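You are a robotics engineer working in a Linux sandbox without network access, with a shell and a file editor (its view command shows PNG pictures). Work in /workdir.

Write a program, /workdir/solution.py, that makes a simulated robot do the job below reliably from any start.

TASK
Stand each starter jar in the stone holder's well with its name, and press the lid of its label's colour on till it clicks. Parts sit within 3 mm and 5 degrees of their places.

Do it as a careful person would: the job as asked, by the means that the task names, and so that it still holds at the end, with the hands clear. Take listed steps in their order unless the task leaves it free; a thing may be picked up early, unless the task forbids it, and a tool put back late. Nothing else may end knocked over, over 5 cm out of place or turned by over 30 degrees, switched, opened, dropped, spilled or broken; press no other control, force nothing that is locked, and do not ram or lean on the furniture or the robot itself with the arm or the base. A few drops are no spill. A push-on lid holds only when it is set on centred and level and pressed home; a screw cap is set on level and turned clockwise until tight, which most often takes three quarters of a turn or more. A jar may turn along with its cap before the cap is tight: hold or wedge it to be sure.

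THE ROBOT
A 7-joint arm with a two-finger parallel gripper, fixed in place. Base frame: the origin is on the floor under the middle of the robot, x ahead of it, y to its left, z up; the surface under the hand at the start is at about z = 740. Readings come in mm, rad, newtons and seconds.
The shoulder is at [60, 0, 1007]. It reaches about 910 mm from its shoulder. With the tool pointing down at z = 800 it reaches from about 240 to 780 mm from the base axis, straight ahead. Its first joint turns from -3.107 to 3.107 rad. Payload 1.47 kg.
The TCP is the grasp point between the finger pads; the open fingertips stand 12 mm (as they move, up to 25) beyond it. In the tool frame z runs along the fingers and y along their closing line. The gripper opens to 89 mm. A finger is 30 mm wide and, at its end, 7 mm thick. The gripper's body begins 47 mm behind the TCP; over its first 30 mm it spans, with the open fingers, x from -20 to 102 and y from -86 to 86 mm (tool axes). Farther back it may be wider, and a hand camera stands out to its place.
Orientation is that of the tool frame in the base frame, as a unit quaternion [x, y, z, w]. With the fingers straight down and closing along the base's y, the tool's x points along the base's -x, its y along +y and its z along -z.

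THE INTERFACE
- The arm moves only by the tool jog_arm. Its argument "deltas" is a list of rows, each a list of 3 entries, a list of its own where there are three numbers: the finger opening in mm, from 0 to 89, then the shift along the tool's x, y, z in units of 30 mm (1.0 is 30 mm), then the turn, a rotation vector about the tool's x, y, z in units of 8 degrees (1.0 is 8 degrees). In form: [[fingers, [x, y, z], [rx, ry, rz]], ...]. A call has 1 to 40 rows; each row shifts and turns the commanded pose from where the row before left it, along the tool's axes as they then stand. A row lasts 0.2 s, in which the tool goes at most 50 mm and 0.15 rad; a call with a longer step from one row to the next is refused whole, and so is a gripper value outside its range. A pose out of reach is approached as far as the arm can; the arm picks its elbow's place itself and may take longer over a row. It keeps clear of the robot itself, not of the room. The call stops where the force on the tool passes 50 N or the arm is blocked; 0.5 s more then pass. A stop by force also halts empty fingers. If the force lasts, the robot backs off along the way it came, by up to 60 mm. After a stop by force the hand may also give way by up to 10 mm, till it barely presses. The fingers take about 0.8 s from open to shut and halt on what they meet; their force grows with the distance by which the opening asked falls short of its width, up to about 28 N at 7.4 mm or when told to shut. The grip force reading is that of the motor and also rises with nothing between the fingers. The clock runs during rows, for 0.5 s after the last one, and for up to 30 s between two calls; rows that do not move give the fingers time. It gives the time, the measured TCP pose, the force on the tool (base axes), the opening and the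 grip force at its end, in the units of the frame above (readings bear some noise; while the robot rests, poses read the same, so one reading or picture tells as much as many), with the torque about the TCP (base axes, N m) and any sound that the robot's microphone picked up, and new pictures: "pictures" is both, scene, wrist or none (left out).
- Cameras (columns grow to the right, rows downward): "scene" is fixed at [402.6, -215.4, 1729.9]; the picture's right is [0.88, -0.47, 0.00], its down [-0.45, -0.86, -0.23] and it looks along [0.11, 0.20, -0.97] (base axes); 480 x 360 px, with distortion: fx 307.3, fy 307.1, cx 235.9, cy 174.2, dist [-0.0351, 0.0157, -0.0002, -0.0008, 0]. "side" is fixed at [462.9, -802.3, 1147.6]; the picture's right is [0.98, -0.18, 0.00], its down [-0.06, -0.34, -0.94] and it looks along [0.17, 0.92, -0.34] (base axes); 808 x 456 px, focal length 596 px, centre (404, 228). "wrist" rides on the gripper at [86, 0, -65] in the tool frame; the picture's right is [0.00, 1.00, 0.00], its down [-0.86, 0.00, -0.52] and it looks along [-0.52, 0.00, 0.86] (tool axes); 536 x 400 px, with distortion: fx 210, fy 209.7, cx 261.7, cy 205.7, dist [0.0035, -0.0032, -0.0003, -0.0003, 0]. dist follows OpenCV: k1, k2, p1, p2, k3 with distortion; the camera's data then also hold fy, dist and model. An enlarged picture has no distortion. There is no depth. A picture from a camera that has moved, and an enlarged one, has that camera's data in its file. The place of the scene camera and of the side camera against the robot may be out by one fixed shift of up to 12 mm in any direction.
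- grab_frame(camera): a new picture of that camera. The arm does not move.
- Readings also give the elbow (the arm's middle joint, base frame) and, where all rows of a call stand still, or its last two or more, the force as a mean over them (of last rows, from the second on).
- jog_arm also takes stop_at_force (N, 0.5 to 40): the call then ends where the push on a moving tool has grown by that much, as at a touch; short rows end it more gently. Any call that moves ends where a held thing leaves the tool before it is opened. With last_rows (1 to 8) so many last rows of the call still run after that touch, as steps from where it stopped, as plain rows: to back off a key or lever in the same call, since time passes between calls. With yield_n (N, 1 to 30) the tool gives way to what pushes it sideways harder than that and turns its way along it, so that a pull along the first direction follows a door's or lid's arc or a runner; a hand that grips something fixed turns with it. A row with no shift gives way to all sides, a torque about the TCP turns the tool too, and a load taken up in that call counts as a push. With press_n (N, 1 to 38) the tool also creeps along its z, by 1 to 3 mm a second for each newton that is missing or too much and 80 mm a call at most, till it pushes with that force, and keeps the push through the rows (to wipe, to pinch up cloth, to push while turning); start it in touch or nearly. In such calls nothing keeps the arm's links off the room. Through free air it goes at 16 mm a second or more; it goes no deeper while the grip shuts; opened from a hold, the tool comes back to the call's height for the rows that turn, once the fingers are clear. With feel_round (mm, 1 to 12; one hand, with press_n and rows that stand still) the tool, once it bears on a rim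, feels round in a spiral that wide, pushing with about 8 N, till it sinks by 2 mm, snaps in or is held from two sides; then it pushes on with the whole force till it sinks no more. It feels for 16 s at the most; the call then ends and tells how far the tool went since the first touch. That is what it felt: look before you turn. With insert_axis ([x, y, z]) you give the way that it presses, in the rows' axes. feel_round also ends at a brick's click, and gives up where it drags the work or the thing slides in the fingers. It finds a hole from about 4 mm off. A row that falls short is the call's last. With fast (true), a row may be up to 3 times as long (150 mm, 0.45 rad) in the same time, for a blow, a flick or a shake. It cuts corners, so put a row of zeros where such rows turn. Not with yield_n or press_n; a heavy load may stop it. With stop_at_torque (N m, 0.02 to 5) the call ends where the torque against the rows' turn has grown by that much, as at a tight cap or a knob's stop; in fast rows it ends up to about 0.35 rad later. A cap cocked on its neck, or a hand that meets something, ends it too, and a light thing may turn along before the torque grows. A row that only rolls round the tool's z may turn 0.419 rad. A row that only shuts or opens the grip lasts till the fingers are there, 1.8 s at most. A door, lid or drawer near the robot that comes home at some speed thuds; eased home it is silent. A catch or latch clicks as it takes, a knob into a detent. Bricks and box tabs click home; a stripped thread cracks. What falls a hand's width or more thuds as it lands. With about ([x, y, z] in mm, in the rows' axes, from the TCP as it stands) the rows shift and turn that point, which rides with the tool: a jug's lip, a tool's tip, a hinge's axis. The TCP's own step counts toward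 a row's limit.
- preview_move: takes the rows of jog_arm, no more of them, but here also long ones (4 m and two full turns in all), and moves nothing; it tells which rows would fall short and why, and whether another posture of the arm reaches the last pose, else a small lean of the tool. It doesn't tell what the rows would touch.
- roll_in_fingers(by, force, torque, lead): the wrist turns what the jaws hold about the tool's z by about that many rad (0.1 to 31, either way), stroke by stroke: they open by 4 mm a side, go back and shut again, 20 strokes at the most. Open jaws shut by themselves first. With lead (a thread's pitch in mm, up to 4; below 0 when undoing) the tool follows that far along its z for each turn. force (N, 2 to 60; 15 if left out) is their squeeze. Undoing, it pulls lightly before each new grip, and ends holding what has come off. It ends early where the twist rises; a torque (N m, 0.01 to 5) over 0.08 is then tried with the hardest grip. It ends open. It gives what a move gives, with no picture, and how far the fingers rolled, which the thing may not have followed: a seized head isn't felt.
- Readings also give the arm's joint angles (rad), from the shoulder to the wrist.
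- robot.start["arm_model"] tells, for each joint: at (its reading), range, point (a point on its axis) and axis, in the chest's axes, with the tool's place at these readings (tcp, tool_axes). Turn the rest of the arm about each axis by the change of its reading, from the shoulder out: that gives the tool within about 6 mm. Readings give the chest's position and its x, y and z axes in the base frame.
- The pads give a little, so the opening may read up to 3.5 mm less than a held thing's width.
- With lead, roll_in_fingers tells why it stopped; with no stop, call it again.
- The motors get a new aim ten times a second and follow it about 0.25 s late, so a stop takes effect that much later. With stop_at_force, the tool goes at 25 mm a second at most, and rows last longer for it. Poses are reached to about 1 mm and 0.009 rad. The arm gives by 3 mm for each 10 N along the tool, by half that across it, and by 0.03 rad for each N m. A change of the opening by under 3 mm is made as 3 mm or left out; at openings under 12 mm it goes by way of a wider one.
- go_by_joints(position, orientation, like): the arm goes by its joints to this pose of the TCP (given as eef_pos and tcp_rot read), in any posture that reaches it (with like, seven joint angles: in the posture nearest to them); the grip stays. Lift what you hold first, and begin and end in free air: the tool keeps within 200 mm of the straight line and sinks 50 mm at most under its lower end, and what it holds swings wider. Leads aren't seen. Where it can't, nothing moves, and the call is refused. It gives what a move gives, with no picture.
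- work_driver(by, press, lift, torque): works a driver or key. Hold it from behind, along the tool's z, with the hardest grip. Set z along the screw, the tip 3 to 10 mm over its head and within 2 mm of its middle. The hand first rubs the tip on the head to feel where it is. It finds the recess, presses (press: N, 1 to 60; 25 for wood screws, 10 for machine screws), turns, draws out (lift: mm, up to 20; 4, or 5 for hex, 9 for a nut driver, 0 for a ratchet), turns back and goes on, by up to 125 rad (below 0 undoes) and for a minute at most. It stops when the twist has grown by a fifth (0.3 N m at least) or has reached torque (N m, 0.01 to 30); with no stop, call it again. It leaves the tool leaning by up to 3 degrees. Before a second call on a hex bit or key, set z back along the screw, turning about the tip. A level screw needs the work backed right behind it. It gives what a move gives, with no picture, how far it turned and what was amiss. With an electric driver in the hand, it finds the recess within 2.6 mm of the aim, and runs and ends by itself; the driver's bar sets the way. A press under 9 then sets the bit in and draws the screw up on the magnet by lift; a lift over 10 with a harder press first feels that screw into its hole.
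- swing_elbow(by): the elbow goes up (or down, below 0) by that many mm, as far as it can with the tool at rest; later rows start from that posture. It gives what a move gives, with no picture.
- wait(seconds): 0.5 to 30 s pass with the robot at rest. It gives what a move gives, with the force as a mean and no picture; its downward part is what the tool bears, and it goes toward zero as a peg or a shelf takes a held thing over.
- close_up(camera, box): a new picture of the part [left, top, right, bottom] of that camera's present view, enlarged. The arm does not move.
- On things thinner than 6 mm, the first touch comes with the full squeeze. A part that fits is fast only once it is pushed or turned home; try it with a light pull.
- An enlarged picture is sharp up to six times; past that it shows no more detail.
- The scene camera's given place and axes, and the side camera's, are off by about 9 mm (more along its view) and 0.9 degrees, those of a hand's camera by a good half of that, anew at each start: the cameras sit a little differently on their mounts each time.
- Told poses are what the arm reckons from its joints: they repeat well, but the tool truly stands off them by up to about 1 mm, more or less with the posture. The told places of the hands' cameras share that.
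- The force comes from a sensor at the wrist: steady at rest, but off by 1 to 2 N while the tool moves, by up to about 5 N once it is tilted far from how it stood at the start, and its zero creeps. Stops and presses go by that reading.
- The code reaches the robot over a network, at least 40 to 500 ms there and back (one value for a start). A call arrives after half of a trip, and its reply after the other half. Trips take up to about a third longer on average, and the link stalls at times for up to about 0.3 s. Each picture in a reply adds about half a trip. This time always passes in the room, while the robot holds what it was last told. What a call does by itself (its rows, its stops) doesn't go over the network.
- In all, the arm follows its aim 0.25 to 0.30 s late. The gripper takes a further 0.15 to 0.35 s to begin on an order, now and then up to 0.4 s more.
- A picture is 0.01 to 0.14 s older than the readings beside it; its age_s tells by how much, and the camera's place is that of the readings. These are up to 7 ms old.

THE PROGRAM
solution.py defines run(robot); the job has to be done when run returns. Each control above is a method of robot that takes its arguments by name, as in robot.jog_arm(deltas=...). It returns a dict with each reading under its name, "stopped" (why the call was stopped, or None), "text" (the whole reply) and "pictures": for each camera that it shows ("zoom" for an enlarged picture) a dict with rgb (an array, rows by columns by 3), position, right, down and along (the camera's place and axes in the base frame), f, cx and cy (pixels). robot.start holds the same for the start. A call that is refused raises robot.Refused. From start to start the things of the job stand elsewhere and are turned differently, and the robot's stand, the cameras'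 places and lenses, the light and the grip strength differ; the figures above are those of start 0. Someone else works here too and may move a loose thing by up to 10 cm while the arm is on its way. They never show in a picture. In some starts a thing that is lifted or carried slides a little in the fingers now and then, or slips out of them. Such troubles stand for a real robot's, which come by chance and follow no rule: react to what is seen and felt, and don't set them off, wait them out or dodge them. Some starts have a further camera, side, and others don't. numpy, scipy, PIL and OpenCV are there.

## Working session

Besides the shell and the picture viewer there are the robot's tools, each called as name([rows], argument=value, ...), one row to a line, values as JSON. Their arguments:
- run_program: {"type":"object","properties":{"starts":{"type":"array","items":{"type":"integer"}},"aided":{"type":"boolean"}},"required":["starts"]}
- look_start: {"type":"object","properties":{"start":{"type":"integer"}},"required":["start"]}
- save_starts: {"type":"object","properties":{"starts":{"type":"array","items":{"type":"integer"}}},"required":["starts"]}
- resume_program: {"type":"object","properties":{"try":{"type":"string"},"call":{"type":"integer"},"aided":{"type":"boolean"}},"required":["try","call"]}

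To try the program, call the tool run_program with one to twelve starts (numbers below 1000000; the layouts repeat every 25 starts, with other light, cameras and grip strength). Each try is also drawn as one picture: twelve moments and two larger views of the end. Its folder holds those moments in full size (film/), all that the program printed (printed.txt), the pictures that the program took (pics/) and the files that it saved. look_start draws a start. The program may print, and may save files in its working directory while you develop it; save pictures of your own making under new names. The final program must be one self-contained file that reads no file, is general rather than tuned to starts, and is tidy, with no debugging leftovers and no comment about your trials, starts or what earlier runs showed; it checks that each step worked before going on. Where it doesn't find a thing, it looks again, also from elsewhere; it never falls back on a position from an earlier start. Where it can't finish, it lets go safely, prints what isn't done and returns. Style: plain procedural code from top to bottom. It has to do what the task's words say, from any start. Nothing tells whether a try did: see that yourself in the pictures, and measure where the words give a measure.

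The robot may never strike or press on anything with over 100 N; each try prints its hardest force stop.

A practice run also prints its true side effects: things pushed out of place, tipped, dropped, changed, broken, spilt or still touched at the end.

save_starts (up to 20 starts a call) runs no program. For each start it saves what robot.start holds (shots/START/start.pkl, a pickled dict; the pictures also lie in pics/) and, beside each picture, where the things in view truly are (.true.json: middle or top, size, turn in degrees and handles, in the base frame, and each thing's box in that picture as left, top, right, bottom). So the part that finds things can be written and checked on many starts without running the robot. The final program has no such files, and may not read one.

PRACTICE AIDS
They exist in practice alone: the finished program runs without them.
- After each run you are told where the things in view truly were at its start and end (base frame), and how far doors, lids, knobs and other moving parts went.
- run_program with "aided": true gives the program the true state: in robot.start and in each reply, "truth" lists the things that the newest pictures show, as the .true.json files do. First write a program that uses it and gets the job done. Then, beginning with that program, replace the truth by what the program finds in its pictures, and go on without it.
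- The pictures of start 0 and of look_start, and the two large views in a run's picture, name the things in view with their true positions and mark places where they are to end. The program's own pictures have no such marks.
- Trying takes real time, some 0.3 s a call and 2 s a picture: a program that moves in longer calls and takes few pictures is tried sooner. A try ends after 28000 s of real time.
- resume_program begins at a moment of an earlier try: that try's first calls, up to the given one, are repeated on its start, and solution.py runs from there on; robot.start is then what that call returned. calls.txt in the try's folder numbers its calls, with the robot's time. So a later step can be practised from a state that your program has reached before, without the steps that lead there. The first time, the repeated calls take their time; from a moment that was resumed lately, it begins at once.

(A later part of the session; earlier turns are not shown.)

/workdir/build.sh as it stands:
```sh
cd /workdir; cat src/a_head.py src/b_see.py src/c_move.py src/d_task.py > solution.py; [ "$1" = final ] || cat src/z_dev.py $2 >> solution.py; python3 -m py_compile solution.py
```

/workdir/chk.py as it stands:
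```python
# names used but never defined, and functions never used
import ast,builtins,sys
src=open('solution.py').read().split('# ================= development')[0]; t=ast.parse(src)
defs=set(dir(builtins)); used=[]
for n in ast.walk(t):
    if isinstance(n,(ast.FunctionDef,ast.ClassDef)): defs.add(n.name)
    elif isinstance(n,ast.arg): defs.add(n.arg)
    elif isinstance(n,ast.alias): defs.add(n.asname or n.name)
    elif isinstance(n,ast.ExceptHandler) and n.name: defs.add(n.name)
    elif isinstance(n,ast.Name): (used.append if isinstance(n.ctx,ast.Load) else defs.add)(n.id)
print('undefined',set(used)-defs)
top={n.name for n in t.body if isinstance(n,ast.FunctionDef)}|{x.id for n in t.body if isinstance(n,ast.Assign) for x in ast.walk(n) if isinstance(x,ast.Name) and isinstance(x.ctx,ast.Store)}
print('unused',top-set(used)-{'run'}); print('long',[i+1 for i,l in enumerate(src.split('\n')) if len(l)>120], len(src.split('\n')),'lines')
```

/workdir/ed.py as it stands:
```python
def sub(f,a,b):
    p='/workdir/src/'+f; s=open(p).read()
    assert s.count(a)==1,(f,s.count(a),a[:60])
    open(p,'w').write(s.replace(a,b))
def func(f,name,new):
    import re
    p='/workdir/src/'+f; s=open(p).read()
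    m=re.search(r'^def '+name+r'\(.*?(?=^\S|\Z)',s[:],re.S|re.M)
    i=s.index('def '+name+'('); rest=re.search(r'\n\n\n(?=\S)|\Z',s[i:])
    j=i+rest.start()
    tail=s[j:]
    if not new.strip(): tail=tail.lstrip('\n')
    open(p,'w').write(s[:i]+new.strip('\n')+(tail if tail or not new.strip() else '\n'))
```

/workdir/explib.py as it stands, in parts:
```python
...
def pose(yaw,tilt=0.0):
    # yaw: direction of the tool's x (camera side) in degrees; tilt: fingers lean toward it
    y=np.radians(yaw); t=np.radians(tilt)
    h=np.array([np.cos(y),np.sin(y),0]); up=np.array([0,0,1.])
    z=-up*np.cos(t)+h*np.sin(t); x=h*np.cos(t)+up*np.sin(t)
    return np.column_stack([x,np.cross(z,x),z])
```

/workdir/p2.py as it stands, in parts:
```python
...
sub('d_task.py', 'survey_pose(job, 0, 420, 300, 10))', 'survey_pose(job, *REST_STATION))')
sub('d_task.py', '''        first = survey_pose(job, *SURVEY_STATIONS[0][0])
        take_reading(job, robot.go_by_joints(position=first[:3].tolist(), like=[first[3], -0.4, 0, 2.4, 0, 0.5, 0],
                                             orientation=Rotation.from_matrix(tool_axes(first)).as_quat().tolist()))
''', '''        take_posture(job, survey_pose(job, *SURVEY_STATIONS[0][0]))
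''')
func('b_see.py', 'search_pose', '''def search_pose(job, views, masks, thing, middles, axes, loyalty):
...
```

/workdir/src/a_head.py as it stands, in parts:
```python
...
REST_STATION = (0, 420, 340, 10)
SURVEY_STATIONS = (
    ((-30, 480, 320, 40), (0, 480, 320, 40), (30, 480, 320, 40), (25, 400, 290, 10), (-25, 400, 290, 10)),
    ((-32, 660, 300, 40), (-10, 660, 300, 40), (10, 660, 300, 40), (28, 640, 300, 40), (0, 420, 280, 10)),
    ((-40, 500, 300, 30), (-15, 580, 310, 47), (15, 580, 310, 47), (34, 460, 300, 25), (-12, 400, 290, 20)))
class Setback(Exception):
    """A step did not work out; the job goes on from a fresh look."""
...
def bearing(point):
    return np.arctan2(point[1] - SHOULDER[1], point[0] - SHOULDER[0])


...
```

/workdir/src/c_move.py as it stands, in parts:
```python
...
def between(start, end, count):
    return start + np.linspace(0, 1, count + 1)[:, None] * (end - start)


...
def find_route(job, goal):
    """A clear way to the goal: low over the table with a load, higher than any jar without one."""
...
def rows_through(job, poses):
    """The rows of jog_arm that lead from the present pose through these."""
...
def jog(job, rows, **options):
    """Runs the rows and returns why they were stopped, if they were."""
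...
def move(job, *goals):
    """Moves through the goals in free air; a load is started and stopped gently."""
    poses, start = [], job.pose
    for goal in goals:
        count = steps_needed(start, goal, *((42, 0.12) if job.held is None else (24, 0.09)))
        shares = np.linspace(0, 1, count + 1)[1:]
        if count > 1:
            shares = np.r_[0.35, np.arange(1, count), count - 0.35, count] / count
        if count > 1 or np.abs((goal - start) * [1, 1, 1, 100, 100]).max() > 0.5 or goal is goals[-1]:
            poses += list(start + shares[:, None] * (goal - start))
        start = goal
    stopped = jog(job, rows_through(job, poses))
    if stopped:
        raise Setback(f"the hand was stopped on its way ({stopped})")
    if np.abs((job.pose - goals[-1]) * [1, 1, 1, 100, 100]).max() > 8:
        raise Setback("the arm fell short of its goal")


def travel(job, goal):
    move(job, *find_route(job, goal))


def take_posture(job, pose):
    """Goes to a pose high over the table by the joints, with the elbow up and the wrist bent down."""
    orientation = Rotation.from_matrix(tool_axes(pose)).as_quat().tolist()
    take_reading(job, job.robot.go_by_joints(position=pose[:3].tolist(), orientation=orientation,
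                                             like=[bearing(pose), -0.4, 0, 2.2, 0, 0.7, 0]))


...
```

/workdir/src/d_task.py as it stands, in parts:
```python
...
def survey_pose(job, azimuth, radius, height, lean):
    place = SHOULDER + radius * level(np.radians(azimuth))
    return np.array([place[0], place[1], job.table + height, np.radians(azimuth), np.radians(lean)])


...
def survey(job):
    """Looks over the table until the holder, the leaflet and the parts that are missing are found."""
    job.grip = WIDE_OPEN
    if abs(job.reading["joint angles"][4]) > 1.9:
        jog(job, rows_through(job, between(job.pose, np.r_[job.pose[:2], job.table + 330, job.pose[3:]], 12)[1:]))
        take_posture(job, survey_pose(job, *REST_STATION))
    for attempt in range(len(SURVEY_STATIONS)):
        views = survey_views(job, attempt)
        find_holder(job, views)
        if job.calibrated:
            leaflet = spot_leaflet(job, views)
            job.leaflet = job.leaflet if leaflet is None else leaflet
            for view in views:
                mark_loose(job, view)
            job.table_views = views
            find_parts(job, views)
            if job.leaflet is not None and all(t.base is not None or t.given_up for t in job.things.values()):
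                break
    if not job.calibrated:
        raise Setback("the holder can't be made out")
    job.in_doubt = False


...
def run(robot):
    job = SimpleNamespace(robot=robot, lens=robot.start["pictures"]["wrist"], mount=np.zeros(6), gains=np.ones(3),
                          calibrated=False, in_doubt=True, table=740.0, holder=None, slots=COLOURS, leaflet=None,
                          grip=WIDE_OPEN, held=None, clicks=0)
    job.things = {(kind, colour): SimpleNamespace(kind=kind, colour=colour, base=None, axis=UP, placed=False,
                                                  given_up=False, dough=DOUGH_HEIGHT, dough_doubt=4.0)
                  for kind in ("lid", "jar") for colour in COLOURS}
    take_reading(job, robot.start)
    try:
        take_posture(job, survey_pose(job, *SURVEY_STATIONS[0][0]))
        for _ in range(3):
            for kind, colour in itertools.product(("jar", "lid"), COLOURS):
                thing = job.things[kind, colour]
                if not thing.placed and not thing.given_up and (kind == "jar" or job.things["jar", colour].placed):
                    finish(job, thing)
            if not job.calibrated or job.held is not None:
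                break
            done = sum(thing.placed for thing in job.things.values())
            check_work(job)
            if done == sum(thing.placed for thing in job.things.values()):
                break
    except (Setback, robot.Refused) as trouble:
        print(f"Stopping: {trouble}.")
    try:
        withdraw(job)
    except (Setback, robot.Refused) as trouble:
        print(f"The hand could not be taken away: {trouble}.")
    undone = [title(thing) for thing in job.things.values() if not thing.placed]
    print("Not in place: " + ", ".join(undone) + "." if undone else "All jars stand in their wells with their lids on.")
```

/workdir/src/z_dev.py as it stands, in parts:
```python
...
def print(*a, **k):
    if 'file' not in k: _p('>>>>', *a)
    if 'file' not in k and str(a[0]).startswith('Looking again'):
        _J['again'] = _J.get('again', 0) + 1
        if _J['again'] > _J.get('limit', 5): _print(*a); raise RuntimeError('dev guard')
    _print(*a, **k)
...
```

run_program(starts=[1,7,5,9,11,12], aided=true)

```text
start 1: the program ran to its end; ended at 431 s after 287 calls; force stops 0; side effects: none; picture: runs/011_start1/film.png
truly, at the start (base frame, mm): jar holder middle [706.0, -62.0, 756.0], turned -94.0 degrees; rye starter jar middle [655.0, -324.0, 781.0], turned 155.0 degrees; wheat starter jar middle [551.0, -302.0, 781.0], turned 110.0 degrees; spelt starter jar middle [416.0, 118.0, 781.0], turned 134.0 degrees; barley starter jar middle [472.0, 19.0, 781.0], turned -150.0 degrees; red lid middle [527.0, 135.0, 748.0], turned -131.0 degrees; yellow lid middle [692.0, 249.0, 748.0], turned -157.0 degrees; green lid middle [663.0, -432.0, 748.0], turned 26.0 degrees; blue lid middle [520.0, -99.0, 748.0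], turned -29.0 degrees
truly, at the end (base frame, mm): jar holder middle [706.0, -62.0, 756.0], turned -94.0 degrees; rye starter jar middle [725.0, 59.0, 793.0], turned -171.0 degrees; wheat starter jar middle [721.0, -22.0, 793.0], turned -172.0 degrees; spelt starter jar middle [715.0, -104.0, 793.0], turned 56.0 degrees; barley starter jar middle [710.0, -186.0, 793.0], turned 154.0 degrees; red lid middle [725.0, 59.0, 830.0], turned -92.0 degrees; yellow lid middle [721.0, -22.0, 830.0], turned -113.0 degrees; green lid middle [715.0, -104.0, 830.0], turned 2.0 degrees; blue lid middle [710.0, -186.0, 830.0], turned -70.0 degrees
Looking again: the arm fell short of its goal.
Looking again: the arm fell short of its goal.
Looking again: the arm fell short of its goal.
Looking again: the arm fell short of its goal.
All jars stand in their wells with their lids on.

start 7: the program ran to its end; ended at 542 s after 304 calls; force stops 0; side effects: none; picture: runs/011_start7/film.png
truly, at the start (base frame, mm): jar holder middle [646.0, -13.0, 756.0], turned 83.0 degrees; rye starter jar middle [581.0, -313.0, 781.0], turned 13.0 degrees; wheat starter jar middle [589.0, -420.0, 781.0], turned -116.0 degrees; spelt starter jar middle [409.0, 54.0, 781.0], turned 26.0 degrees; barley starter jar middle [791.0, 217.0, 781.0], turned 50.0 degrees; red lid middle [640.0, 376.0, 748.0], turned -112.0 degrees; yellow lid middle [562.0, 217.0, 748.0], turned 115.0 degrees; green lid middle [795.0, -343.0, 748.0], turned 172.0 degrees; blue lid middle [506.0, 14.0, 748.0], turned 84.0 degrees
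truly, at the end (base frame, mm): jar holder middle [646.0, -13.0, 756.0], turned 83.0 degrees; rye starter jar middle [620.0, -135.0, 793.0], turned 33.0 degrees; wheat starter jar middle [629.0, -52.0, 793.0], turned -33.0 degrees; spelt starter jar middle [640.0, 29.0, 793.0], turned 69.0 degrees; barley starter jar middle [648.0, 111.0, 793.0], turned 84.0 degrees; red lid middle [620.0, -135.0, 830.0], turned 150.0 degrees; yellow lid middle [629.0, -52.0, 830.0], turned 146.0 degrees; green lid middle [640.0, 29.0, 830.0], turned -114.0 degrees; blue lid middle [648.0, 111.0, 830.0], turned 86.0 degrees
Looking again: the fingers did not get round the rye jar.
Looking again: the arm fell short of its goal.
Looking again: the arm fell short of its goal.
Looking again: the arm fell short of its goal.
Looking again: the arm fell short of its goal.
All jars stand in their wells with their lids on.

start 5: the program ran to its end; ended at 574 s after 291 calls; force stops 0; side effects: none; picture: runs/011_start5/film.png
truly, at the start (base frame, mm): jar holder middle [680.0, 50.0, 756.0], turned -90.0 degrees; rye starter jar middle [539.0, -163.0, 781.0], turned -48.0 degrees; wheat starter jar middle [650.0, -330.0, 781.0], turned -152.0 degrees; spelt starter jar middle [434.0, 323.0, 781.0], turned 90.0 degrees; barley starter jar middle [554.0, 437.0, 781.0], turned 113.0 degrees; red lid middle [556.0, 84.0, 748.0], turned 32.0 degrees; yellow lid middle [724.0, 317.0, 748.0], turned -4.0 degrees; green lid middle [792.0, 71.0, 748.0], turned 84.0 degrees; blue lid middle [494.0, -22.0, 748.0], turned -138.0 degrees
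truly, at the end (base frame, mm): jar holder middle [680.0, 50.0, 756.0], turned -90.0 degrees; rye starter jar middle [693.0, 173.0, 793.0], turned -15.0 degrees; wheat starter jar middle [692.0, 92.0, 793.0], turned -64.0 degrees; spelt starter jar middle [693.0, 9.0, 793.0], turned 97.0 degrees; barley starter jar middle [693.0, -74.0, 793.0], turned 15.0 degrees; red lid middle [693.0, 173.0, 830.0], turned 46.0 degrees; yellow lid middle [692.0, 92.0, 830.0], turned 28.0 degrees; green lid middle [693.0, 9.0, 830.0], turned 120.0 degrees; blue lid middle [693.0, -74.0, 830.0], turned 168.0 degrees
Looking again: the arm fell short of its goal.
Looking again: the arm fell short of its goal.
Looking again: the arm fell short of its goal.
Looking again: the arm fell short of its goal.
All jars stand in their wells with their lids on.

start 9: the program ran to its end; ended at 492 s after 271 calls; force stops 0; side effects: none; picture: runs/011_start9/film.png
truly, at the start (base frame, mm): jar holder middle [674.0, -55.0, 756.0], turned -79.0 degrees; rye starter jar middle [725.0, -361.0, 781.0], turned -169.0 degrees; wheat starter jar middle [584.0, -429.0, 781.0], turned -111.0 degrees; spelt starter jar middle [633.0, 241.0, 781.0], turned -29.0 degrees; barley starter jar middle [385.0, 17.0, 781.0], turned 147.0 degrees; red lid middle [818.0, 190.0, 748.0], turned 71.0 degrees; yellow lid middle [496.0, -17.0, 748.0], turned 147.0 degrees; green lid middle [418.0, -210.0, 748.0], turned 58.0 degrees; blue lid middle [439.0, -107.0, 748.0], turned -9.0 degrees
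truly, at the end (base frame, mm): jar holder middle [674.0, -55.0, 756.0], turned -79.0 degrees; rye starter jar middle [663.0, 67.0, 793.0], turned -134.0 degrees; wheat starter jar middle [679.0, -13.0, 793.0], turned -113.0 degrees; spelt starter jar middle [695.0, -93.0, 793.0], turned -90.0 degrees; barley starter jar middle [711.0, -174.0, 793.0], turned 101.0 degrees; red lid middle [663.0, 67.0, 830.0], turned 123.0 degrees; yellow lid middle [679.0, -13.0, 830.0], turned 109.0 degrees; green lid middle [695.0, -93.0, 830.0], turned 34.0 degrees; blue lid middle [711.0, -174.0, 830.0], turned -35.0 degrees
Looking again: the arm fell short of its goal.
Looking again: the arm fell short of its goal.
Looking again: the arm fell short of its goal.
Looking again: the arm fell short of its goal.
All jars stand in their wells with their lids on.

start 11: the program ran to its end; ended at 541 s after 294 calls; force stops 0; side effects: none; picture: runs/011_start11/film.png
truly, at the start (base frame, mm): jar holder middle [702.0, -45.0, 756.0], turned -94.0 degrees; rye starter jar middle [432.0, -171.0, 781.0], turned -11.0 degrees; wheat starter jar middle [586.0, -415.0, 781.0], turned -108.0 degrees; spelt starter jar middle [503.0, -89.0, 781.0], turned -158.0 degrees; barley starter jar middle [546.0, 189.0, 781.0], turned -54.0 degrees; red lid middle [561.0, 43.0, 748.0], turned -58.0 degrees; yellow lid middle [727.0, 191.0, 748.0], turned -14.0 degrees; green lid middle [759.0, -286.0, 748.0], turned -179.0 degrees; blue lid middle [561.0, -183.0, 748.0], turned 80.0 degrees
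truly, at the end (base frame, mm): jar holder middle [702.0, -45.0, 756.0], turned -94.0 degrees; rye starter jar middle [724.0, 76.0, 793.0], turned -46.0 degrees; wheat starter jar middle [718.0, -5.0, 793.0], turned -17.0 degrees; spelt starter jar middle [713.0, -87.0, 793.0], turned 155.0 degrees; barley starter jar middle [707.0, -169.0, 793.0], turned -130.0 degrees; red lid middle [724.0, 76.0, 830.0], turned -2.0 degrees; yellow lid middle [718.0, -5.0, 830.0], turned -11.0 degrees; green lid middle [713.0, -87.0, 830.0], turned -95.0 degrees; blue lid middle [707.0, -169.0, 830.0], turned 35.0 degrees
Looking again: the rye jar slipped out of the fingers.
Looking again: the arm fell short of its goal.
Looking again: the arm fell short of its goal.
Looking again: the arm fell short of its goal.
Looking again: the arm fell short of its goal.
All jars stand in their wells with their lids on.

start 12: the program ran to its end; ended at 560 s after 291 calls; force stops 0; side effects: none; picture: runs/011_start12/film.png
truly, at the start (base frame, mm): jar holder middle [687.0, 25.0, 756.0], turned 94.0 degrees; rye starter jar middle [403.0, -103.0, 781.0], turned -51.0 degrees; wheat starter jar middle [871.0, -292.0, 781.0], turned 178.0 degrees; spelt starter jar middle [569.0, 242.0, 781.0], turned 109.0 degrees; barley starter jar middle [677.0, 333.0, 781.0], turned -159.0 degrees; red lid middle [558.0, -22.0, 748.0], turned -124.0 degrees; yellow lid middle [503.0, 349.0, 748.0], turned 178.0 degrees; green lid middle [778.0, -271.0, 748.0], turned -8.0 degrees; blue lid middle [551.0, -139.0, 748.0], turned 42.0 degrees
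truly, at the end (base frame, mm): jar holder middle [687.0, 25.0, 756.0], turned 94.0 degrees; rye starter jar middle [684.0, -99.0, 793.0], turned -43.0 degrees; wheat starter jar middle [678.0, -17.0, 793.0], turned -169.0 degrees; spelt starter jar middle [673.0, 66.0, 793.0], turned 139.0 degrees; barley starter jar middle [667.0, 147.0, 793.0], turned -133.0 degrees; red lid middle [684.0, -99.0, 830.0], turned -109.0 degrees; yellow lid middle [678.0, -17.0, 830.0], turned 89.0 degrees; green lid middle [673.0, 66.0, 830.0], turned 78.0 degrees; blue lid middle [667.0, 147.0, 830.0], turned 122.0 degrees
Looking again: the arm fell short of its goal.
Looking again: the arm fell short of its goal.
Looking again: the arm fell short of its goal.
Looking again: the arm fell short of its goal.
All jars stand in their wells with their lids on.
```

```bash
cd /workdir; grep -n -B7 -A1 "fell short" runs/011_start1/dev.txt | cut -c1-260 | head -30; grep -n -B22 -A12 "did not get round" runs/011_start7/dev.txt | cut -c1-260
```

```text
170-#127 t177.8 jog1 p[725.3, 57.8, 862.3] F[-0.4, 0.1, 0.1] w54.8 q[-0.3  0.9  0.7  1.1 -0.6  1.3 -0.6] 
171-   #128 meas red lid True [100  91] base[724.6  57.2 838.2] hand[-0.4 -0.4 24.4] ax[ 0.5  0.6 57.3] d52.5 err[-1.3 -1.7  0.2] tt0
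172-   line_up [ 0.4  0.3 -0. ] 
173-#129 t179.7 jog7 stop4 p[726.1, 58.4, 847.9] F[-0.8, -0.3, 0.5] w54.8 q[-0.3  1.   0.8  1.2 -0.6  1.2 -0.6] stopped in row 6: TOUCH
174-#130 t181.9 jog8 pres25 p[726.7, 58.4, 846.2] F[-10.73, -2.33, 19.82] w54.8 q[-0.3  1.   0.8  1.2 -0.6  1.2 -0.6] heard: snap
175-#131 t184.1 jog2 p[726.6, 58.8, 846.4] F[-0.59, -0.15, 0.43] w63.5 q[-0.3  1.   0.8  1.2 -0.6  1.2 -0.6] 
176-#132 t185.5 jog4 p[725.4, 58.8, 889.2] F[-0.3, 0.0, 0.2] w63.5 q[-0.3  0.9  0.8  1.1 -0.6  1.3 -0.6] 
177:>>>> Looking again: the arm fell short of its goal.
178-   find_route 476,-240,1060 
--
241-#174 t250.9 jog1 p[720.6, -22.8, 863.3] F[-0.9, 0.4, -0.1] w54.5 q[-0.5  0.9  0.8  1.2 -0.7  1.3 -0.7] 
242-   #175 meas yellow lid True [100  88] base[720.1 -23.2 838.4] hand[-0.1 -0.4 24.5] ax[ 0.6  0.2 57.3] d52.5 err[-0.8 -2.2  0.4] tt1
243-   line_up [-0.2  0.4 -0. ] 
244-#176 t253.0 jog7 stop4 p[721.0, -22.9, 848.4] F[-1.3, 0.3, 0.8] w54.5 q[-0.5  1.   0.8  1.2 -0.7  1.3 -0.7] stopped in row 7: TOUCH
245-#177 t255.2 jog8 pres25 p[721.1, -22.7, 845.2] F[-8.37, -0.87, 18.8] w54.5 q[-0.5  1.   0.8  1.2 -0.7  1.2 -0.7] heard: snap
246-#178 t257.4 jog2 p[721.0, -22.6, 845.3] F[-0.93, 0.21, 0.31] w63.5 q[-0.5  1.   0.8  1.2 -0.7  1.2 -0.7] 
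247-#179 t258.8 jog4 p[720.2, -21.5, 887.4] F[-0.6, 0.2, 0.1] w63.5 q[-0.5  0.9  0.8  1.2 -0.6  1.3 -0.7] 
248:>>>> Looking again: the arm fell short of its goal.
249-   find_route 476,-240,1060 
--
304-#214 t319.5 jog1 p[713.1, -104.1, 867.2] F[-1.0, 0.4, 0.4] w54.8 q[-0.4  0.7  0.4  1.4 -0.5  1.   1.2] 
305-   #215 meas green lid True [96 94] base[ 713.5 -104.9  838.7] hand[-4.3 -0.4 27.8] ax[ 0.  -0.1 57.3] d52.5 err[-0.5 -0.9 -0.3] tt0
306-   line_up [ 0.4 -0.1 -0. ] 
307-#216 t321.5 jog7 stop4 p[713.6, -103.5, 851.0] F[-0.8, 0.5, 0.6] w54.8 q[-0.4  0.7  0.4  1.4 -0.5  1.   1.2] stopped in row 7: TOUCH
308-#217 t323.7 jog8 pres25 p[715.3, -104.0, 846.0] F[-7.24, 1.14, 17.99] w54.5 q[-0.4  0.7  0.4  1.4 -0.5  1.   1.2] heard: snap
309-#218 t326.0 jog2 p[714.8, -104.1, 846.1] F[-0.73, 0.31, 0.59] w63.5 q[-0.4  0.7  0.4  1.4 -0.5  0.9  1.2] 
310-#219 t327.4 jog4 p[714.0, -104.4, 888.0] F[-0.9, 0.2, 0.4] w63.5 q[-0.4  0.7  0.4  1.4 -0.4  1.1  1.1] 
311:>>>> Looking again: the arm fell short of its goal.
312-   find_route 476,-240,1060 
--
11-   find_route 620,-14,923 
12-#14 t27.0 jog16 p[620.4, -13.9, 923.3] F[0.3, -0.2, 0.2] w88.9 q[-0.6  0.1  0.6  2.2 -0.2  0.4  0.1] 
13-   find_route 653,49,953 
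14-#16 t31.4 jog16 p[653.3, 50.1, 953.6] F[-0.2, 0.2, -0.1] w88.9 q[-0.5  0.6  0.8  1.5 -0.4  1.3 -1.2] 
15-   calibrate 0.72 [ 3.   1.5  7.8  6.9 -6.9  2.3] [645.7 -13.6 770.1  83.2] g[ 97.3  98.3 104.8] 
16-   spot_leaflet [790.5 -67.2   2.3] 
17-   spot_jars red[ 581.3 -312.6  738.1]err[ 0.3  0.4 -1.9] tt0 yellow[ 589.2 -422.3  738.1]err[ 0.2 -2.3 -1.9] tt0 green[408.   50.9 738.1]err[-1.  -3.1 -1.9] tt0 blue[788.3 215.1 738.1]err[-2.7 -1.9 -1.9] tt0 
18-   spot_lid red 1.00 [640.6 375.9 738.1] err[ 0.6 -0.1 -1.9] tt0 
19-   spot_lid yellow 1.00 [561.8 217.7 738.1] err[-0.2  0.7 -1.9] tt0 
20-   spot_lid green 0.98 [ 795.7 -346.1  738.1] err[ 0.7 -3.1 -1.9] tt0 
21-   spot_lid blue 1.00 [505.7  13.7 738.1] err[-0.3 -0.3 -1.9] tt0 
22-   choose_grasp rye jar rank0 [ 581.3 -312.6  798.1  -31.     0. ] 78.0 
23-   find_route 581,-313,878 
24-#18 t39.8 jog19 p[580.6, -314.3, 879.7] F[-0.1, 0.0, -0.2] w78.0 q[-0.8  0.6  0.3  1.5 -0.2  1.1  0.1] 
25-   #19 meas rye jar True [100  81  94] base[ 581.4 -313.2  738.2] hand[ -0.4  -1.9 141.4] ax[ 0.   0.  57.3] d50.4 err[ 0.4 -0.2 -1.8] tt0
26-   locate True 
27-#20 t41.2 jog1 p[581.8, -313.4, 879.6] F[0.0, -0.1, -0.1] w78.0 q[-0.8  0.6  0.3  1.5 -0.2  1.1  0.1] 
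28-   !! #21 TRUTH rye starter jar [581.0, -313.0, 781.0] -> [502.0, -341.0, 781.0] tilt 0
29-#21 t46.2 jog21 stop5 p[581.5, -312.5, 797.5] F[0.2, 0.0, -0.2] w78.0 q[-0.8  0.7  0.3  1.6 -0.2  0.9  0.1] 
30-   #22 meas rye jar False [11  0  0] base[ 581.4 -313.2  738.2] hand[-0.6  0.2 59.3] ax[ 0.   0.  57.3] d50.4 err[79.4 27.8 -1.8] tt0
31-#23 t47.9 jog2 p[581.8, -312.6, 797.8] F[-0.05, -0.06, 0.0] w78.0 q[-0.8  0.7  0.3  1.6 -0.2  0.9  0.1] 
32-#24 t49.4 jog4 p[581.7, -312.7, 857.7] F[-0.2, 0.0, -0.3] w78.0 q[-0.8  0.6  0.3  1.6 -0.2  1.   0.1] 
33:>>>> Looking again: the fingers did not get round the rye jar.
34-   find_route 476,-240,1058 
35-#25 t52.2 jog8 p[476.5, -240.5, 1058.6] F[0.2, -0.1, 0.6] w88.9 q[-0.8 -0.4  0.3  2.5  0.3  0.4 -0.2] 
36-   find_route 540,0,1058 
37-#27 t55.2 jog8 p[540.2, 0.9, 1057.6] F[0.3, 0.1, 0.5] w88.9 q[-0.4 -0.5  0.4  2.5  0.4  0.4 -0.3] 
38-   find_route 476,240,1058 
39-#29 t58.3 jog8 p[475.7, 239.3, 1059.1] F[0.6, -0.4, 0.6] w88.9 q[-0.1 -0.5  0.6  2.5  0.6  0.4 -0.4] 
40-   find_route 423,169,1028 
41-#31 t61.0 jog7 p[423.0, 168.6, 1028.0] F[0.5, 0.0, -0.1] w88.9 q[-0.2 -0.5  0.5  2.3  0.3  1.1 -0.3] 
42-   find_route 423,-169,1028 
43-#33 t65.5 jog11 p[423.5, -167.7, 1029.3] F[-0.1, 0.4, 0.1] w88.9 q[-0.7 -0.4  0.2  2.3  0.1  1.1 -0.1] 
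44-   spot_leaflet [790.5 -68.8   1.8] 
45-   spot_jars yellow[ 589.4 -422.9  738.1]err[ 0.4 -2.9 -1.9] tt0 red[ 503.  -340.6  738.1]err[ 1.   0.4 -1.9] tt0 green[408.   51.5 738.1]err[-1.  -2.5 -1.9] tt0 blue[788.9 215.4 738.1]err[-2.1 -1.6 -1.9] tt0 
```

```bash
cd /workdir && grep -n -B10 -A28 "slipped" runs/011_start11/dev.txt | cut -c1-260; grep -h '!!' runs/011_*/dev.txt
```

```text
30-#23 t47.3 wai0 p[432.6, -170.3, 799.0] F[-0.03, -0.24, -0.15] w78.1 q[-1.   0.1  0.6  2.5 -0.1  0.6 -0.1] 
31-   !! #24 TRUTH rye starter jar [432.0, -171.0, 781.0] -> [433.0, -169.0, 781.0] tilt 0
32-#24 t49.7 jog2 p[432.7, -169.7, 799.2] F[-0.28, -0.8, 0.04] w54.1 q[-1.   0.1  0.6  2.5 -0.1  0.6 -0.1] 
33-#25 t50.7 jog1 p[432.1, -169.0, 808.4] F[0.0, -0.3, -2.1] w54.1 q[-1.   0.1  0.6  2.5 -0.1  0.6 -0.1] 
34-#26 t52.0 wai0 p[432.2, -169.2, 808.4] F[-0.05, -0.18, -2.09] w54.1 q[-1.   0.1  0.6  2.5 -0.1  0.6 -0.1] 
35-   pick_up 1.94N 
36-   find_route 432,-169,848 443,-160,848 443,-160,858 455,-150,858 455,-150,898 566,-56,898 566,-56,849 723,77,849 
37-#27 t54.7 jog36 p[445.7, -158.9, 858.1] F[-0.3, -0.1, -0.1] w0.0 q[-1.  -0.   0.6  2.4  0.   0.8 -0.2] stopped in row 7: the held thing left the tool; the commanded pose is now the measured one
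38-#28 t56.8 jog2 p[445.5, -158.9, 858.1] F[-0.14, -0.19, -0.19] w64.3 q[-1.  -0.   0.6  2.4  0.   0.8 -0.2] 
39-#29 t58.5 jog4 p[445.3, -158.8, 918.7] F[0.1, -0.2, -0.1] w64.3 q[-1.  -0.1  0.6  2.3  0.1  0.9 -0.2] 
40:>>>> Looking again: the rye jar slipped out of the fingers.
41-   find_route 476,-240,1059 
42-#30 t61.3 jog9 p[476.2, -239.4, 1059.5] F[0.2, -0.3, -0.2] w89.0 q[-1.  -0.5  0.4  2.5  0.4  0.4 -0.3] 
43-   find_route 540,0,1059 
44-#32 t64.5 jog8 p[540.8, -0.7, 1058.1] F[0.2, -0.2, 0.1] w89.0 q[-0.6 -0.5  0.5  2.5  0.6  0.4 -0.4] 
45-   find_route 476,240,1059 
46-#34 t67.8 jog8 p[476.2, 240.8, 1059.2] F[-0.1, -0.2, 0.2] w89.0 q[-0.2 -0.6  0.7  2.4  0.7  0.5 -0.5] 
47-   find_route 423,169,1029 
48-#36 t70.6 jog7 p[423.0, 168.7, 1028.5] F[-0.2, 0.4, -0.3] w89.0 q[-0.4 -0.5  0.7  2.3  0.4  1.1 -0.3] 
49-   find_route 423,-169,1029 
50-#38 t74.4 jog11 p[422.3, -169.4, 1029.8] F[0.0, -0.3, -0.1] w89.0 q[-0.8 -0.4  0.4  2.3  0.2  1.1 -0.2] 
51-   spot_leaflet [869. -32.   2.] 
52-   spot_jars blue[546.4 189.5 739.1]err[ 0.4  0.5 -0.9] tt0 yellow[ 585.9 -416.7  739.1]err[-0.1 -1.7 -0.9] tt0 green[503.1 -87.4 739.1]err[ 0.1  1.6 -0.9] tt0 red[ 425.8 -164.8  739.1]err[ 0.8 -0.8 -0.9] tt0 
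53-   spot_lid red 1.00 [561.8  43.6 739.1] err[ 0.8  0.6 -0.9] tt0 
54-   spot_lid yellow 1.00 [727.7 191.5 739.1] err[ 0.7  0.5 -0.9] tt0 
55-   spot_lid green 0.98 [ 760.6 -286.5  739.1] err[ 1.6 -0.5 -0.9] tt0 
56-   spot_lid blue 1.00 [ 562.  -182.6  739.1] err[ 1.   0.4 -0.9] tt0 
57-   choose_grasp rye jar rank0 [ 425.8 -164.8  799.1  -24.2    0. ] 78.0 
58-   find_route 426,-165,879 
59-#40 t79.2 jog6 p[425.7, -164.8, 878.8] F[-0.5, 0.2, -0.5] w78.1 q[-0.8 -0.1  0.4  2.4  0.1  0.8 -0. ] 
60-   #41 meas rye jar True [100  89  94] base[ 425.1 -164.2  739. ] hand[ -1.4  -1.4 139.9] ax[ 0.   0.  57.3] d50.5 err[ 0.1 -0.2 -1. ] tt0
61-   locate True 
62-#42 t80.8 jog1 p[424.8, -164.5, 879.0] F[-0.2, 0.0, -0.3] w78.1 q[-0.8 -0.1  0.4  2.4  0.1  0.8 -0.1] 
63-#43 t85.6 jog20 stop5 p[425.2, -164.4, 798.5] F[-0.2, -0.1, -0.3] w78.1 q[-0.8  0.1  0.4  2.5 -0.1  0.6  0. ] 
64-   #44 meas rye jar True [64 97 94] base[ 425.4 -164.   739. ] hand[-0.2  0.3 59.6] ax[ 0.   0.  57.3] d50.6 err[ 0.4 -0.  -1. ] tt0
65-#45 t87.4 wai0 p[425.3, -164.5, 798.8] F[-0.11, -0.18, -0.24] w78.1 q[-0.8  0.1  0.4  2.5 -0.1  0.6  0. ] 
66-#46 t89.8 jog2 p[425.3, -164.6, 799.0] F[-0.14, -0.21, -0.14] w54.1 q[-0.8  0.1  0.4  2.5 -0.1  0.6  0. ] 
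67-#47 t90.8 jog1 p[425.2, -164.2, 808.1] F[-0.3, 0.1, -2.4] w54.1 q[-0.8  0.1  0.4  2.5 -0.   0.6  0. ] 
68-#48 t92.1 wai0 p[425.2, -164.2, 808.6] F[0.07, -0.02, -2.06] w54.1 q[-0.8  0.1  0.4  2.5 -0.   0.6  0. ] 
   !! #150 TRUTH rye starter jar [725.0, 59.0, 793.0] -> [725.0, 59.0, 802.0] tilt 0
   !! #152 TRUTH rye starter jar [725.0, 58.0, 802.0] -> [725.0, 59.0, 793.0] tilt 1
   !! #197 TRUTH wheat starter jar [721.0, -22.0, 793.0] -> [720.0, -22.0, 802.0] tilt 0
   !! #199 TRUTH wheat starter jar [720.0, -22.0, 802.0] -> [721.0, -22.0, 793.0] tilt 0
   !! #237 TRUTH spelt starter jar [715.0, -104.0, 793.0] -> [714.0, -104.0, 801.0] tilt 0
   !! #238 TRUTH spelt starter jar [714.0, -104.0, 801.0] -> [714.0, -104.0, 803.0] tilt 0
   !! #239 TRUTH spelt starter jar [714.0, -104.0, 803.0] -> [715.0, -104.0, 793.0] tilt 1
   !! #279 TRUTH barley starter jar [710.0, -186.0, 793.0] -> [710.0, -186.0, 803.0] tilt 0
   !! #281 TRUTH barley starter jar [710.0, -186.0, 803.0] -> [710.0, -186.0, 793.0] tilt 0
   !! #24 TRUTH rye starter jar [432.0, -171.0, 781.0] -> [433.0, -169.0, 781.0] tilt 0
   !! #130 TRUTH rye starter jar [722.0, 76.0, 793.0] -> [724.0, 76.0, 793.0] tilt 0
   !! #150 TRUTH rye starter jar [723.0, 77.0, 793.0] -> [723.0, 77.0, 802.0] tilt 1
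   !! #152 TRUTH rye starter jar [723.0, 76.0, 802.0] -> [723.0, 76.0, 793.0] tilt 1
   !! #190 TRUTH wheat starter jar [718.0, -5.0, 793.0] -> [718.0, -5.0, 803.0] tilt 0
   !! #192 TRUTH wheat starter jar [718.0, -5.0, 803.0] -> [718.0, -5.0, 793.0] tilt 0
   !! #242 TRUTH spelt starter jar [712.0, -87.0, 793.0] -> [712.0, -87.0, 803.0] tilt 0
   !! #244 TRUTH spelt starter jar [712.0, -87.0, 803.0] -> [712.0, -87.0, 793.0] tilt 0
   !! #266 TRUTH barley starter jar [705.0, -169.0, 793.0] -> [707.0, -169.0, 793.0] tilt 0
   !! #286 TRUTH barley starter jar [707.0, -169.0, 793.0] -> [707.0, -169.0, 803.0] tilt 0
   !! #288 TRUTH barley starter jar [707.0, -169.0, 803.0] -> [707.0, -169.0, 793.0] tilt 0
   !! #64 TRUTH wheat starter jar [677.0, -246.0, 781.0] -> [677.0, -244.0, 781.0] tilt 0
   !! #130 TRUTH rye starter jar [683.0, -98.0, 793.0] -> [685.0, -98.0, 793.0] tilt 1
   !! #150 TRUTH rye starter jar [684.0, -99.0, 793.0] -> [683.0, -98.0, 802.0] tilt 0
   !! #152 TRUTH rye starter jar [684.0, -99.0, 803.0] -> [684.0, -99.0, 793.0] tilt 0
   !! #190 TRUTH wheat starter jar [677.0, -18.0, 793.0] -> [677.0, -18.0, 803.0] tilt 1
   !! #192 TRUTH wheat starter jar [677.0, -18.0, 803.0] -> [677.0, -18.0, 793.0] tilt 0
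   !! #236 TRUTH spelt starter jar [673.0, 66.0, 793.0] -> [673.0, 66.0, 802.0] tilt 0
   !! #238 TRUTH spelt starter jar [673.0, 66.0, 802.0] -> [673.0, 66.0, 793.0] tilt 0
   !! #283 TRUTH barley starter jar [667.0, 147.0, 793.0] -> [666.0, 147.0, 803.0] tilt 0
   !! #285 TRUTH barley starter jar [666.0, 147.0, 803.0] -> [667.0, 148.0, 793.0] tilt 0
   !! #148 TRUTH rye starter jar [693.0, 173.0, 793.0] -> [692.0, 172.0, 801.0] tilt 0
   !! #150 TRUTH rye starter jar [693.0, 173.0, 802.0] -> [693.0, 173.0, 793.0] tilt 0
   !! #190 TRUTH wheat starter jar [692.0, 91.0, 793.0] -> [692.0, 91.0, 803.0] tilt 1
   !! #192 TRUTH wheat starter jar [692.0, 91.0, 803.0] -> [692.0, 91.0, 793.0] tilt 1
   !! #241 TRUTH spelt starter jar [693.0, 9.0, 793.0] -> [693.0, 9.0, 802.0] tilt 0
   !! #243 TRUTH spelt starter jar [693.0, 9.0, 803.0] -> [693.0, 10.0, 793.0] tilt 0
   !! #283 TRUTH barley starter jar [693.0, -73.0, 793.0] -> [693.0, -72.0, 802.0] tilt 0
   !! #285 TRUTH barley starter jar [693.0, -73.0, 803.0] -> [693.0, -73.0, 793.0] tilt 0
   !! #21 TRUTH rye starter jar [581.0, -313.0, 781.0] -> [502.0, -341.0, 781.0] tilt 0
   !! #155 TRUTH rye starter jar [620.0, -135.0, 793.0] -> [619.0, -135.0, 802.0] tilt 0
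   !! #157 TRUTH rye starter jar [620.0, -135.0, 803.0] -> [619.0, -135.0, 793.0] tilt 0
   !! #195 TRUTH wheat starter jar [630.0, -52.0, 793.0] -> [629.0, -52.0, 804.0] tilt 0
   !! #197 TRUTH wheat starter jar [629.0, -52.0, 804.0] -> [629.0, -52.0, 793.0] tilt 1
   !! #207 TRUTH green lid [795.0, -343.0, 748.0] -> [795.0, -345.0, 748.0] tilt 0
   !! #230 TRUTH spelt starter jar [638.0, 29.0, 793.0] -> [640.0, 29.0, 793.0] tilt 0
   !! #256 TRUTH spelt starter jar [640.0, 29.0, 793.0] -> [639.0, 29.0, 802.0] tilt 0
   !! #258 TRUTH spelt starter jar [640.0, 29.0, 802.0] -> [640.0, 29.0, 793.0] tilt 0
   !! #296 TRUTH barley starter jar [648.0, 111.0, 793.0] -> [648.0, 111.0, 802.0] tilt 1
   !! #298 TRUTH barley starter jar [648.0, 111.0, 803.0] -> [648.0, 111.0, 793.0] tilt 0
   !! #139 TRUTH rye starter jar [662.0, 67.0, 793.0] -> [662.0, 67.0, 803.0] tilt 1
   !! #141 TRUTH rye starter jar [663.0, 67.0, 803.0] -> [663.0, 67.0, 793.0] tilt 1
   !! #179 TRUTH wheat starter jar [679.0, -13.0, 793.0] -> [678.0, -13.0, 802.0] tilt 1
   !! #181 TRUTH wheat starter jar [679.0, -12.0, 802.0] -> [679.0, -13.0, 793.0] tilt 0
   !! #221 TRUTH spelt starter jar [695.0, -93.0, 793.0] -> [695.0, -93.0, 803.0] tilt 0
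   !! #223 TRUTH spelt starter jar [695.0, -93.0, 803.0] -> [695.0, -93.0, 793.0] tilt 0
   !! #263 TRUTH barley starter jar [711.0, -173.0, 793.0] -> [710.0, -173.0, 801.0] tilt 1
   !! #264 TRUTH barley starter jar [710.0, -173.0, 801.0] -> [711.0, -173.0, 803.0] tilt 1
   !! #265 TRUTH barley starter jar [711.0, -173.0, 803.0] -> [711.0, -173.0, 793.0] tilt 1
```

```bash
cd /workdir && grep -h -A5 "pres25" runs/010_start7/dev.txt runs/009_*/dev.txt runs/011_start5/dev.txt | grep -v '^   ' | cut -c1-200 | head -60; sed -n 128,134p runs/011_start1/calls.txt | cut -c1-400
```

```text
#117 t206.4 jog8 pres25 p[620.5, -134.2, 841.9] F[-7.58, 1.26, 19.22] w54.9 q[-0.1  0.5 -0.2  1.8  0.1  0.9  0.8] heard: snap
#118 t209.2 jog2 p[620.4, -134.2, 842.1] F[-0.32, -0.07, 0.19] w63.7 q[-0.1  0.5 -0.2  1.8  0.1  0.9  0.8] 
#119 t210.7 jog4 p[619.3, -133.5, 885.8] F[-0.4, -0.5, 0.1] w63.7 q[-0.1  0.4 -0.2  1.7  0.1  1.   0.8] 
>>>> Looking again: the red lid has not stayed on its seat.
--
#321 t640.5 jog8 pres25 p[629.7, -52.7, 844.4] F[-6.68, 3.83, 20.48] w54.3 q[ 0.9  1.1 -1.4  1.7  1.1  1.4 -1.7] heard: snap
#322 t642.9 jog2 p[629.7, -52.7, 844.5] F[0.03, 0.93, 0.65] w64.5 q[ 0.9  1.1 -1.4  1.7  1.1  1.4 -1.7] 
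#323 t644.5 jog4 p[629.2, -51.1, 889.7] F[-0.1, 0.5, 0.6] w64.5 q[ 0.9  1.  -1.4  1.7  1.1  1.4 -1.7] 
>>>> Looking again: the yellow lid has not stayed on its seat.
--
#559 t1175.9 jog8 pres25 p[641.1, 30.7, 836.8] F[-5.87, 3.17, 17.05] w54.9 q[ 1.   1.  -1.3  1.7  1.   1.3 -1.5] heard: snap
#560 t1177.9 jog2 p[641.3, 30.6, 836.7] F[-0.01, 1.25, 0.6] w63.7 q[ 1.   1.  -1.3  1.7  1.   1.3 -1.5] 
#561 t1179.5 jog4 p[640.1, 30.1, 885.1] F[0.4, 1.2, 0.0] w63.7 q[ 1.   0.9 -1.3  1.6  0.9  1.3 -1.4] 
>>>> Looking again: the green lid has not stayed on its seat.
--
#815 t1783.0 jog8 pres25 p[649.7, 110.7, 838.0] F[-4.0, 1.91, 17.23] w54.9 q[ 1.1  1.5 -1.7  1.6  1.5  1.7 -1.4] heard: snap
#816 t1785.2 jog2 p[649.6, 110.7, 838.1] F[0.67, 1.29, 0.26] w63.7 q[ 1.1  1.5 -1.7  1.6  1.5  1.7 -1.4] 
#817 t1786.8 jog4 p[648.8, 110.1, 884.6] F[1.1, 1.1, -0.1] w63.7 q[ 1.   1.4 -1.8  1.5  1.5  1.8 -1.3] 
>>>> Looking again: the blue lid has not stayed on its seat.
--
#128 t250.8 jog8 pres25 p[693.5, 172.2, 843.9] F[-7.61, -3.34, 19.86] w54.5 q[-0.2  0.9  0.7  1.3 -0.5  1.2 -0.4] heard: snap
#129 t253.6 jog2 p[693.2, 172.2, 843.9] F[-0.1, -0.33, -0.09] w63.7 q[-0.2  0.9  0.6  1.3 -0.5  1.1 -0.4] 
#130 t255.4 jog4 p[692.1, 171.3, 885.3] F[-0.1, -0.3, -0.5] w63.7 q[-0.1  0.8  0.7  1.2 -0.5  1.2 -0.5] 
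>>>> Looking again: the arm fell short of its goal.
#131 t260.0 jog16 p[476.8, -240.1, 1059.6] F[-0.5, 0.1, 0.3] w88.4 q[-1.  -0.5  0.5  2.5  0.5  0.4 -0.4] 
--
#170 t337.3 jog8 pres25 p[692.7, 91.8, 843.5] F[-6.64, -2.7, 18.41] w54.8 q[-0.4  0.8  0.7  1.6 -0.4  0.9 -0.7] heard: snap
#171 t339.5 jog2 p[693.5, 91.8, 842.9] F[-0.5, -0.67, 0.23] w63.7 q[-0.4  0.8  0.7  1.6 -0.4  0.9 -0.7] 
#172 t341.3 jog4 p[691.8, 91.8, 887.4] F[-0.1, -0.3, -0.4] w63.7 q[-0.4  0.7  0.7  1.5 -0.4  1.  -0.7] 
>>>> Looking again: the arm fell short of its goal.
--
#221 t433.2 jog8 pres25 p[693.0, 9.2, 845.6] F[-7.52, -2.08, 19.02] w54.5 q[-0.7  0.9  1.   1.5 -0.7  1.  -0.7] heard: snap
#222 t435.8 jog2 p[692.9, 9.1, 845.7] F[-0.12, -0.54, -0.45] w63.7 q[-0.8  0.9  1.   1.6 -0.6  1.  -0.7] 
#223 t437.6 jog4 p[691.7, 9.0, 889.1] F[0.2, -0.5, -0.5] w63.7 q[-0.8  0.8  1.   1.5 -0.6  1.1 -0.8] 
>>>> Looking again: the arm fell short of its goal.
#224 t442.2 jog16 p[474.4, -239.3, 1057.3] F[-0.2, -0.2, 0.1] w88.4 q[-2.8  0.6  2.4  2.4 -0.8  0.6  0.6] 
--
#263 t518.5 jog8 pres25 p[693.5, -74.6, 836.0] F[-5.76, -0.95, 16.45] w54.8 q[-0.6  0.8  0.7  1.4 -0.6  1.1  1.2] heard: snap
#264 t520.7 jog2 p[694.0, -74.9, 835.2] F[-0.04, -0.58, -0.12] w63.7 q[-0.6  0.8  0.7  1.4 -0.6  1.1  1.2] 
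#265 t522.5 jog4 p[691.9, -73.5, 881.7] F[0.2, -0.8, -0.6] w63.7 q[-0.6  0.8  0.7  1.4 -0.5  1.2  1.2] 
>>>> Looking again: the arm fell short of its goal.
#266 t525.8 jog10 p[475.4, -240.6, 1058.2] F[-0.1, -0.6, -0.2] w88.8 q[-0.9 -0.5  0.3  2.5  0.4  0.4 -0.3] 
128 177.8 s close_up
129 179.7 s jog_arm
130 181.9 s jog_arm
131 184.1 s jog_arm
132 185.5 s jog_arm
133 189.8 s jog_arm
134 189.8 s grab_frame
```

```bash
cd /workdir && cat > qs.py <<'EOF'
import re,sys,glob,numpy as np
for f in sorted(sum([glob.glob(f'runs/{a}*/dev.txt') for a in sys.argv[1:]],[])):
    q=np.array([[float(x) for x in m.split()] for m in re.findall(r' q\[([^\]]*)\]',open(f).read())])
    print(f, 'min',q.min(0),'max',q.max(0), open(f).read().count('out of reach'))
EOF
python3 qs.py 011
```

```text
runs/011_start1/dev.txt min [-1.5 -0.8 -0.4  0.9 -0.7  0.4 -1.2] max [0.5 1.1 0.9 2.6 1.1 1.4 1.5] 0
runs/011_start11/dev.txt min [-1.3 -0.7  0.   0.9 -0.6  0.4 -1.2] max [0.1 1.1 0.8 2.5 0.9 1.4 1.5] 0
runs/011_start12/dev.txt min [-2.8 -0.8 -0.2  0.6 -0.9  0.3 -1.1] max [0.3 1.4 2.5 2.6 0.8 1.4 1.6] 0
runs/011_start5/dev.txt min [-2.8 -0.6  0.1  0.9 -0.8  0.4 -1.1] max [0.3 1.2 2.5 2.5 0.9 1.4 1.5] 0
runs/011_start7/dev.txt min [-1.1 -0.6 -0.3  0.9 -0.5  0.1 -1.2] max [0.4 1.2 0.9 2.7 0.8 1.3 1.5] 0
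runs/011_start9/dev.txt min [-2.9 -0.8 -0.3  0.9 -0.8  0.4 -1.1] max [0.4 1.2 2.6 2.8 0.8 1.4 1.5] 0
```

```bash
cd /workdir && cat > p3.py <<'EOF'
from ed import *
sub('c_move.py', '''    if np.abs((job.pose - goals[-1]) * [1, 1, 1, 100, 100]).max() > 8:
        raise Setback("the arm fell short of its goal")
''', '')
sub('c_move.py', '''    move(job, *find_route(job, goal))
''', '''    move(job, *find_route(job, goal))
    if np.abs((job.pose - goal) * [1, 1, 1, 100, 100]).max() > 8:
        raise Setback("the arm fell short of its goal")
''')
sub('d_task.py', '''    if abs(job.reading["joint angles"][4]) > 1.9:
        jog(job, rows_through(job, between(job.pose, np.r_[job.pose[:2], job.table + 330, job.pose[3:]], 12)[1:]))
        take_posture(job, survey_pose(job, *REST_STATION))
''', '''    first = survey_pose(job, *SURVEY_STATIONS[0][0])
    if job.holder is not None:
        move(job, *find_route(job, first))
    take_posture(job, first)
''')
sub('d_task.py', '''        take_posture(job, survey_pose(job, *SURVEY_STATIONS[0][0]))
''', '')
sub('c_move.py', 'like=[bearing(pose), -0.4, 0, 2.2, 0, 0.7, 0]', 'like=[bearing(pose), -0.4, 0, 2.4, 0, 0.5, 0]')
EOF
python3 p3.py && sh build.sh dev && python3 chk.py
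```

```text
undefined set()
unused set()
long [427, 437, 499, 738, 989, 990, 1171] 1403 lines
```

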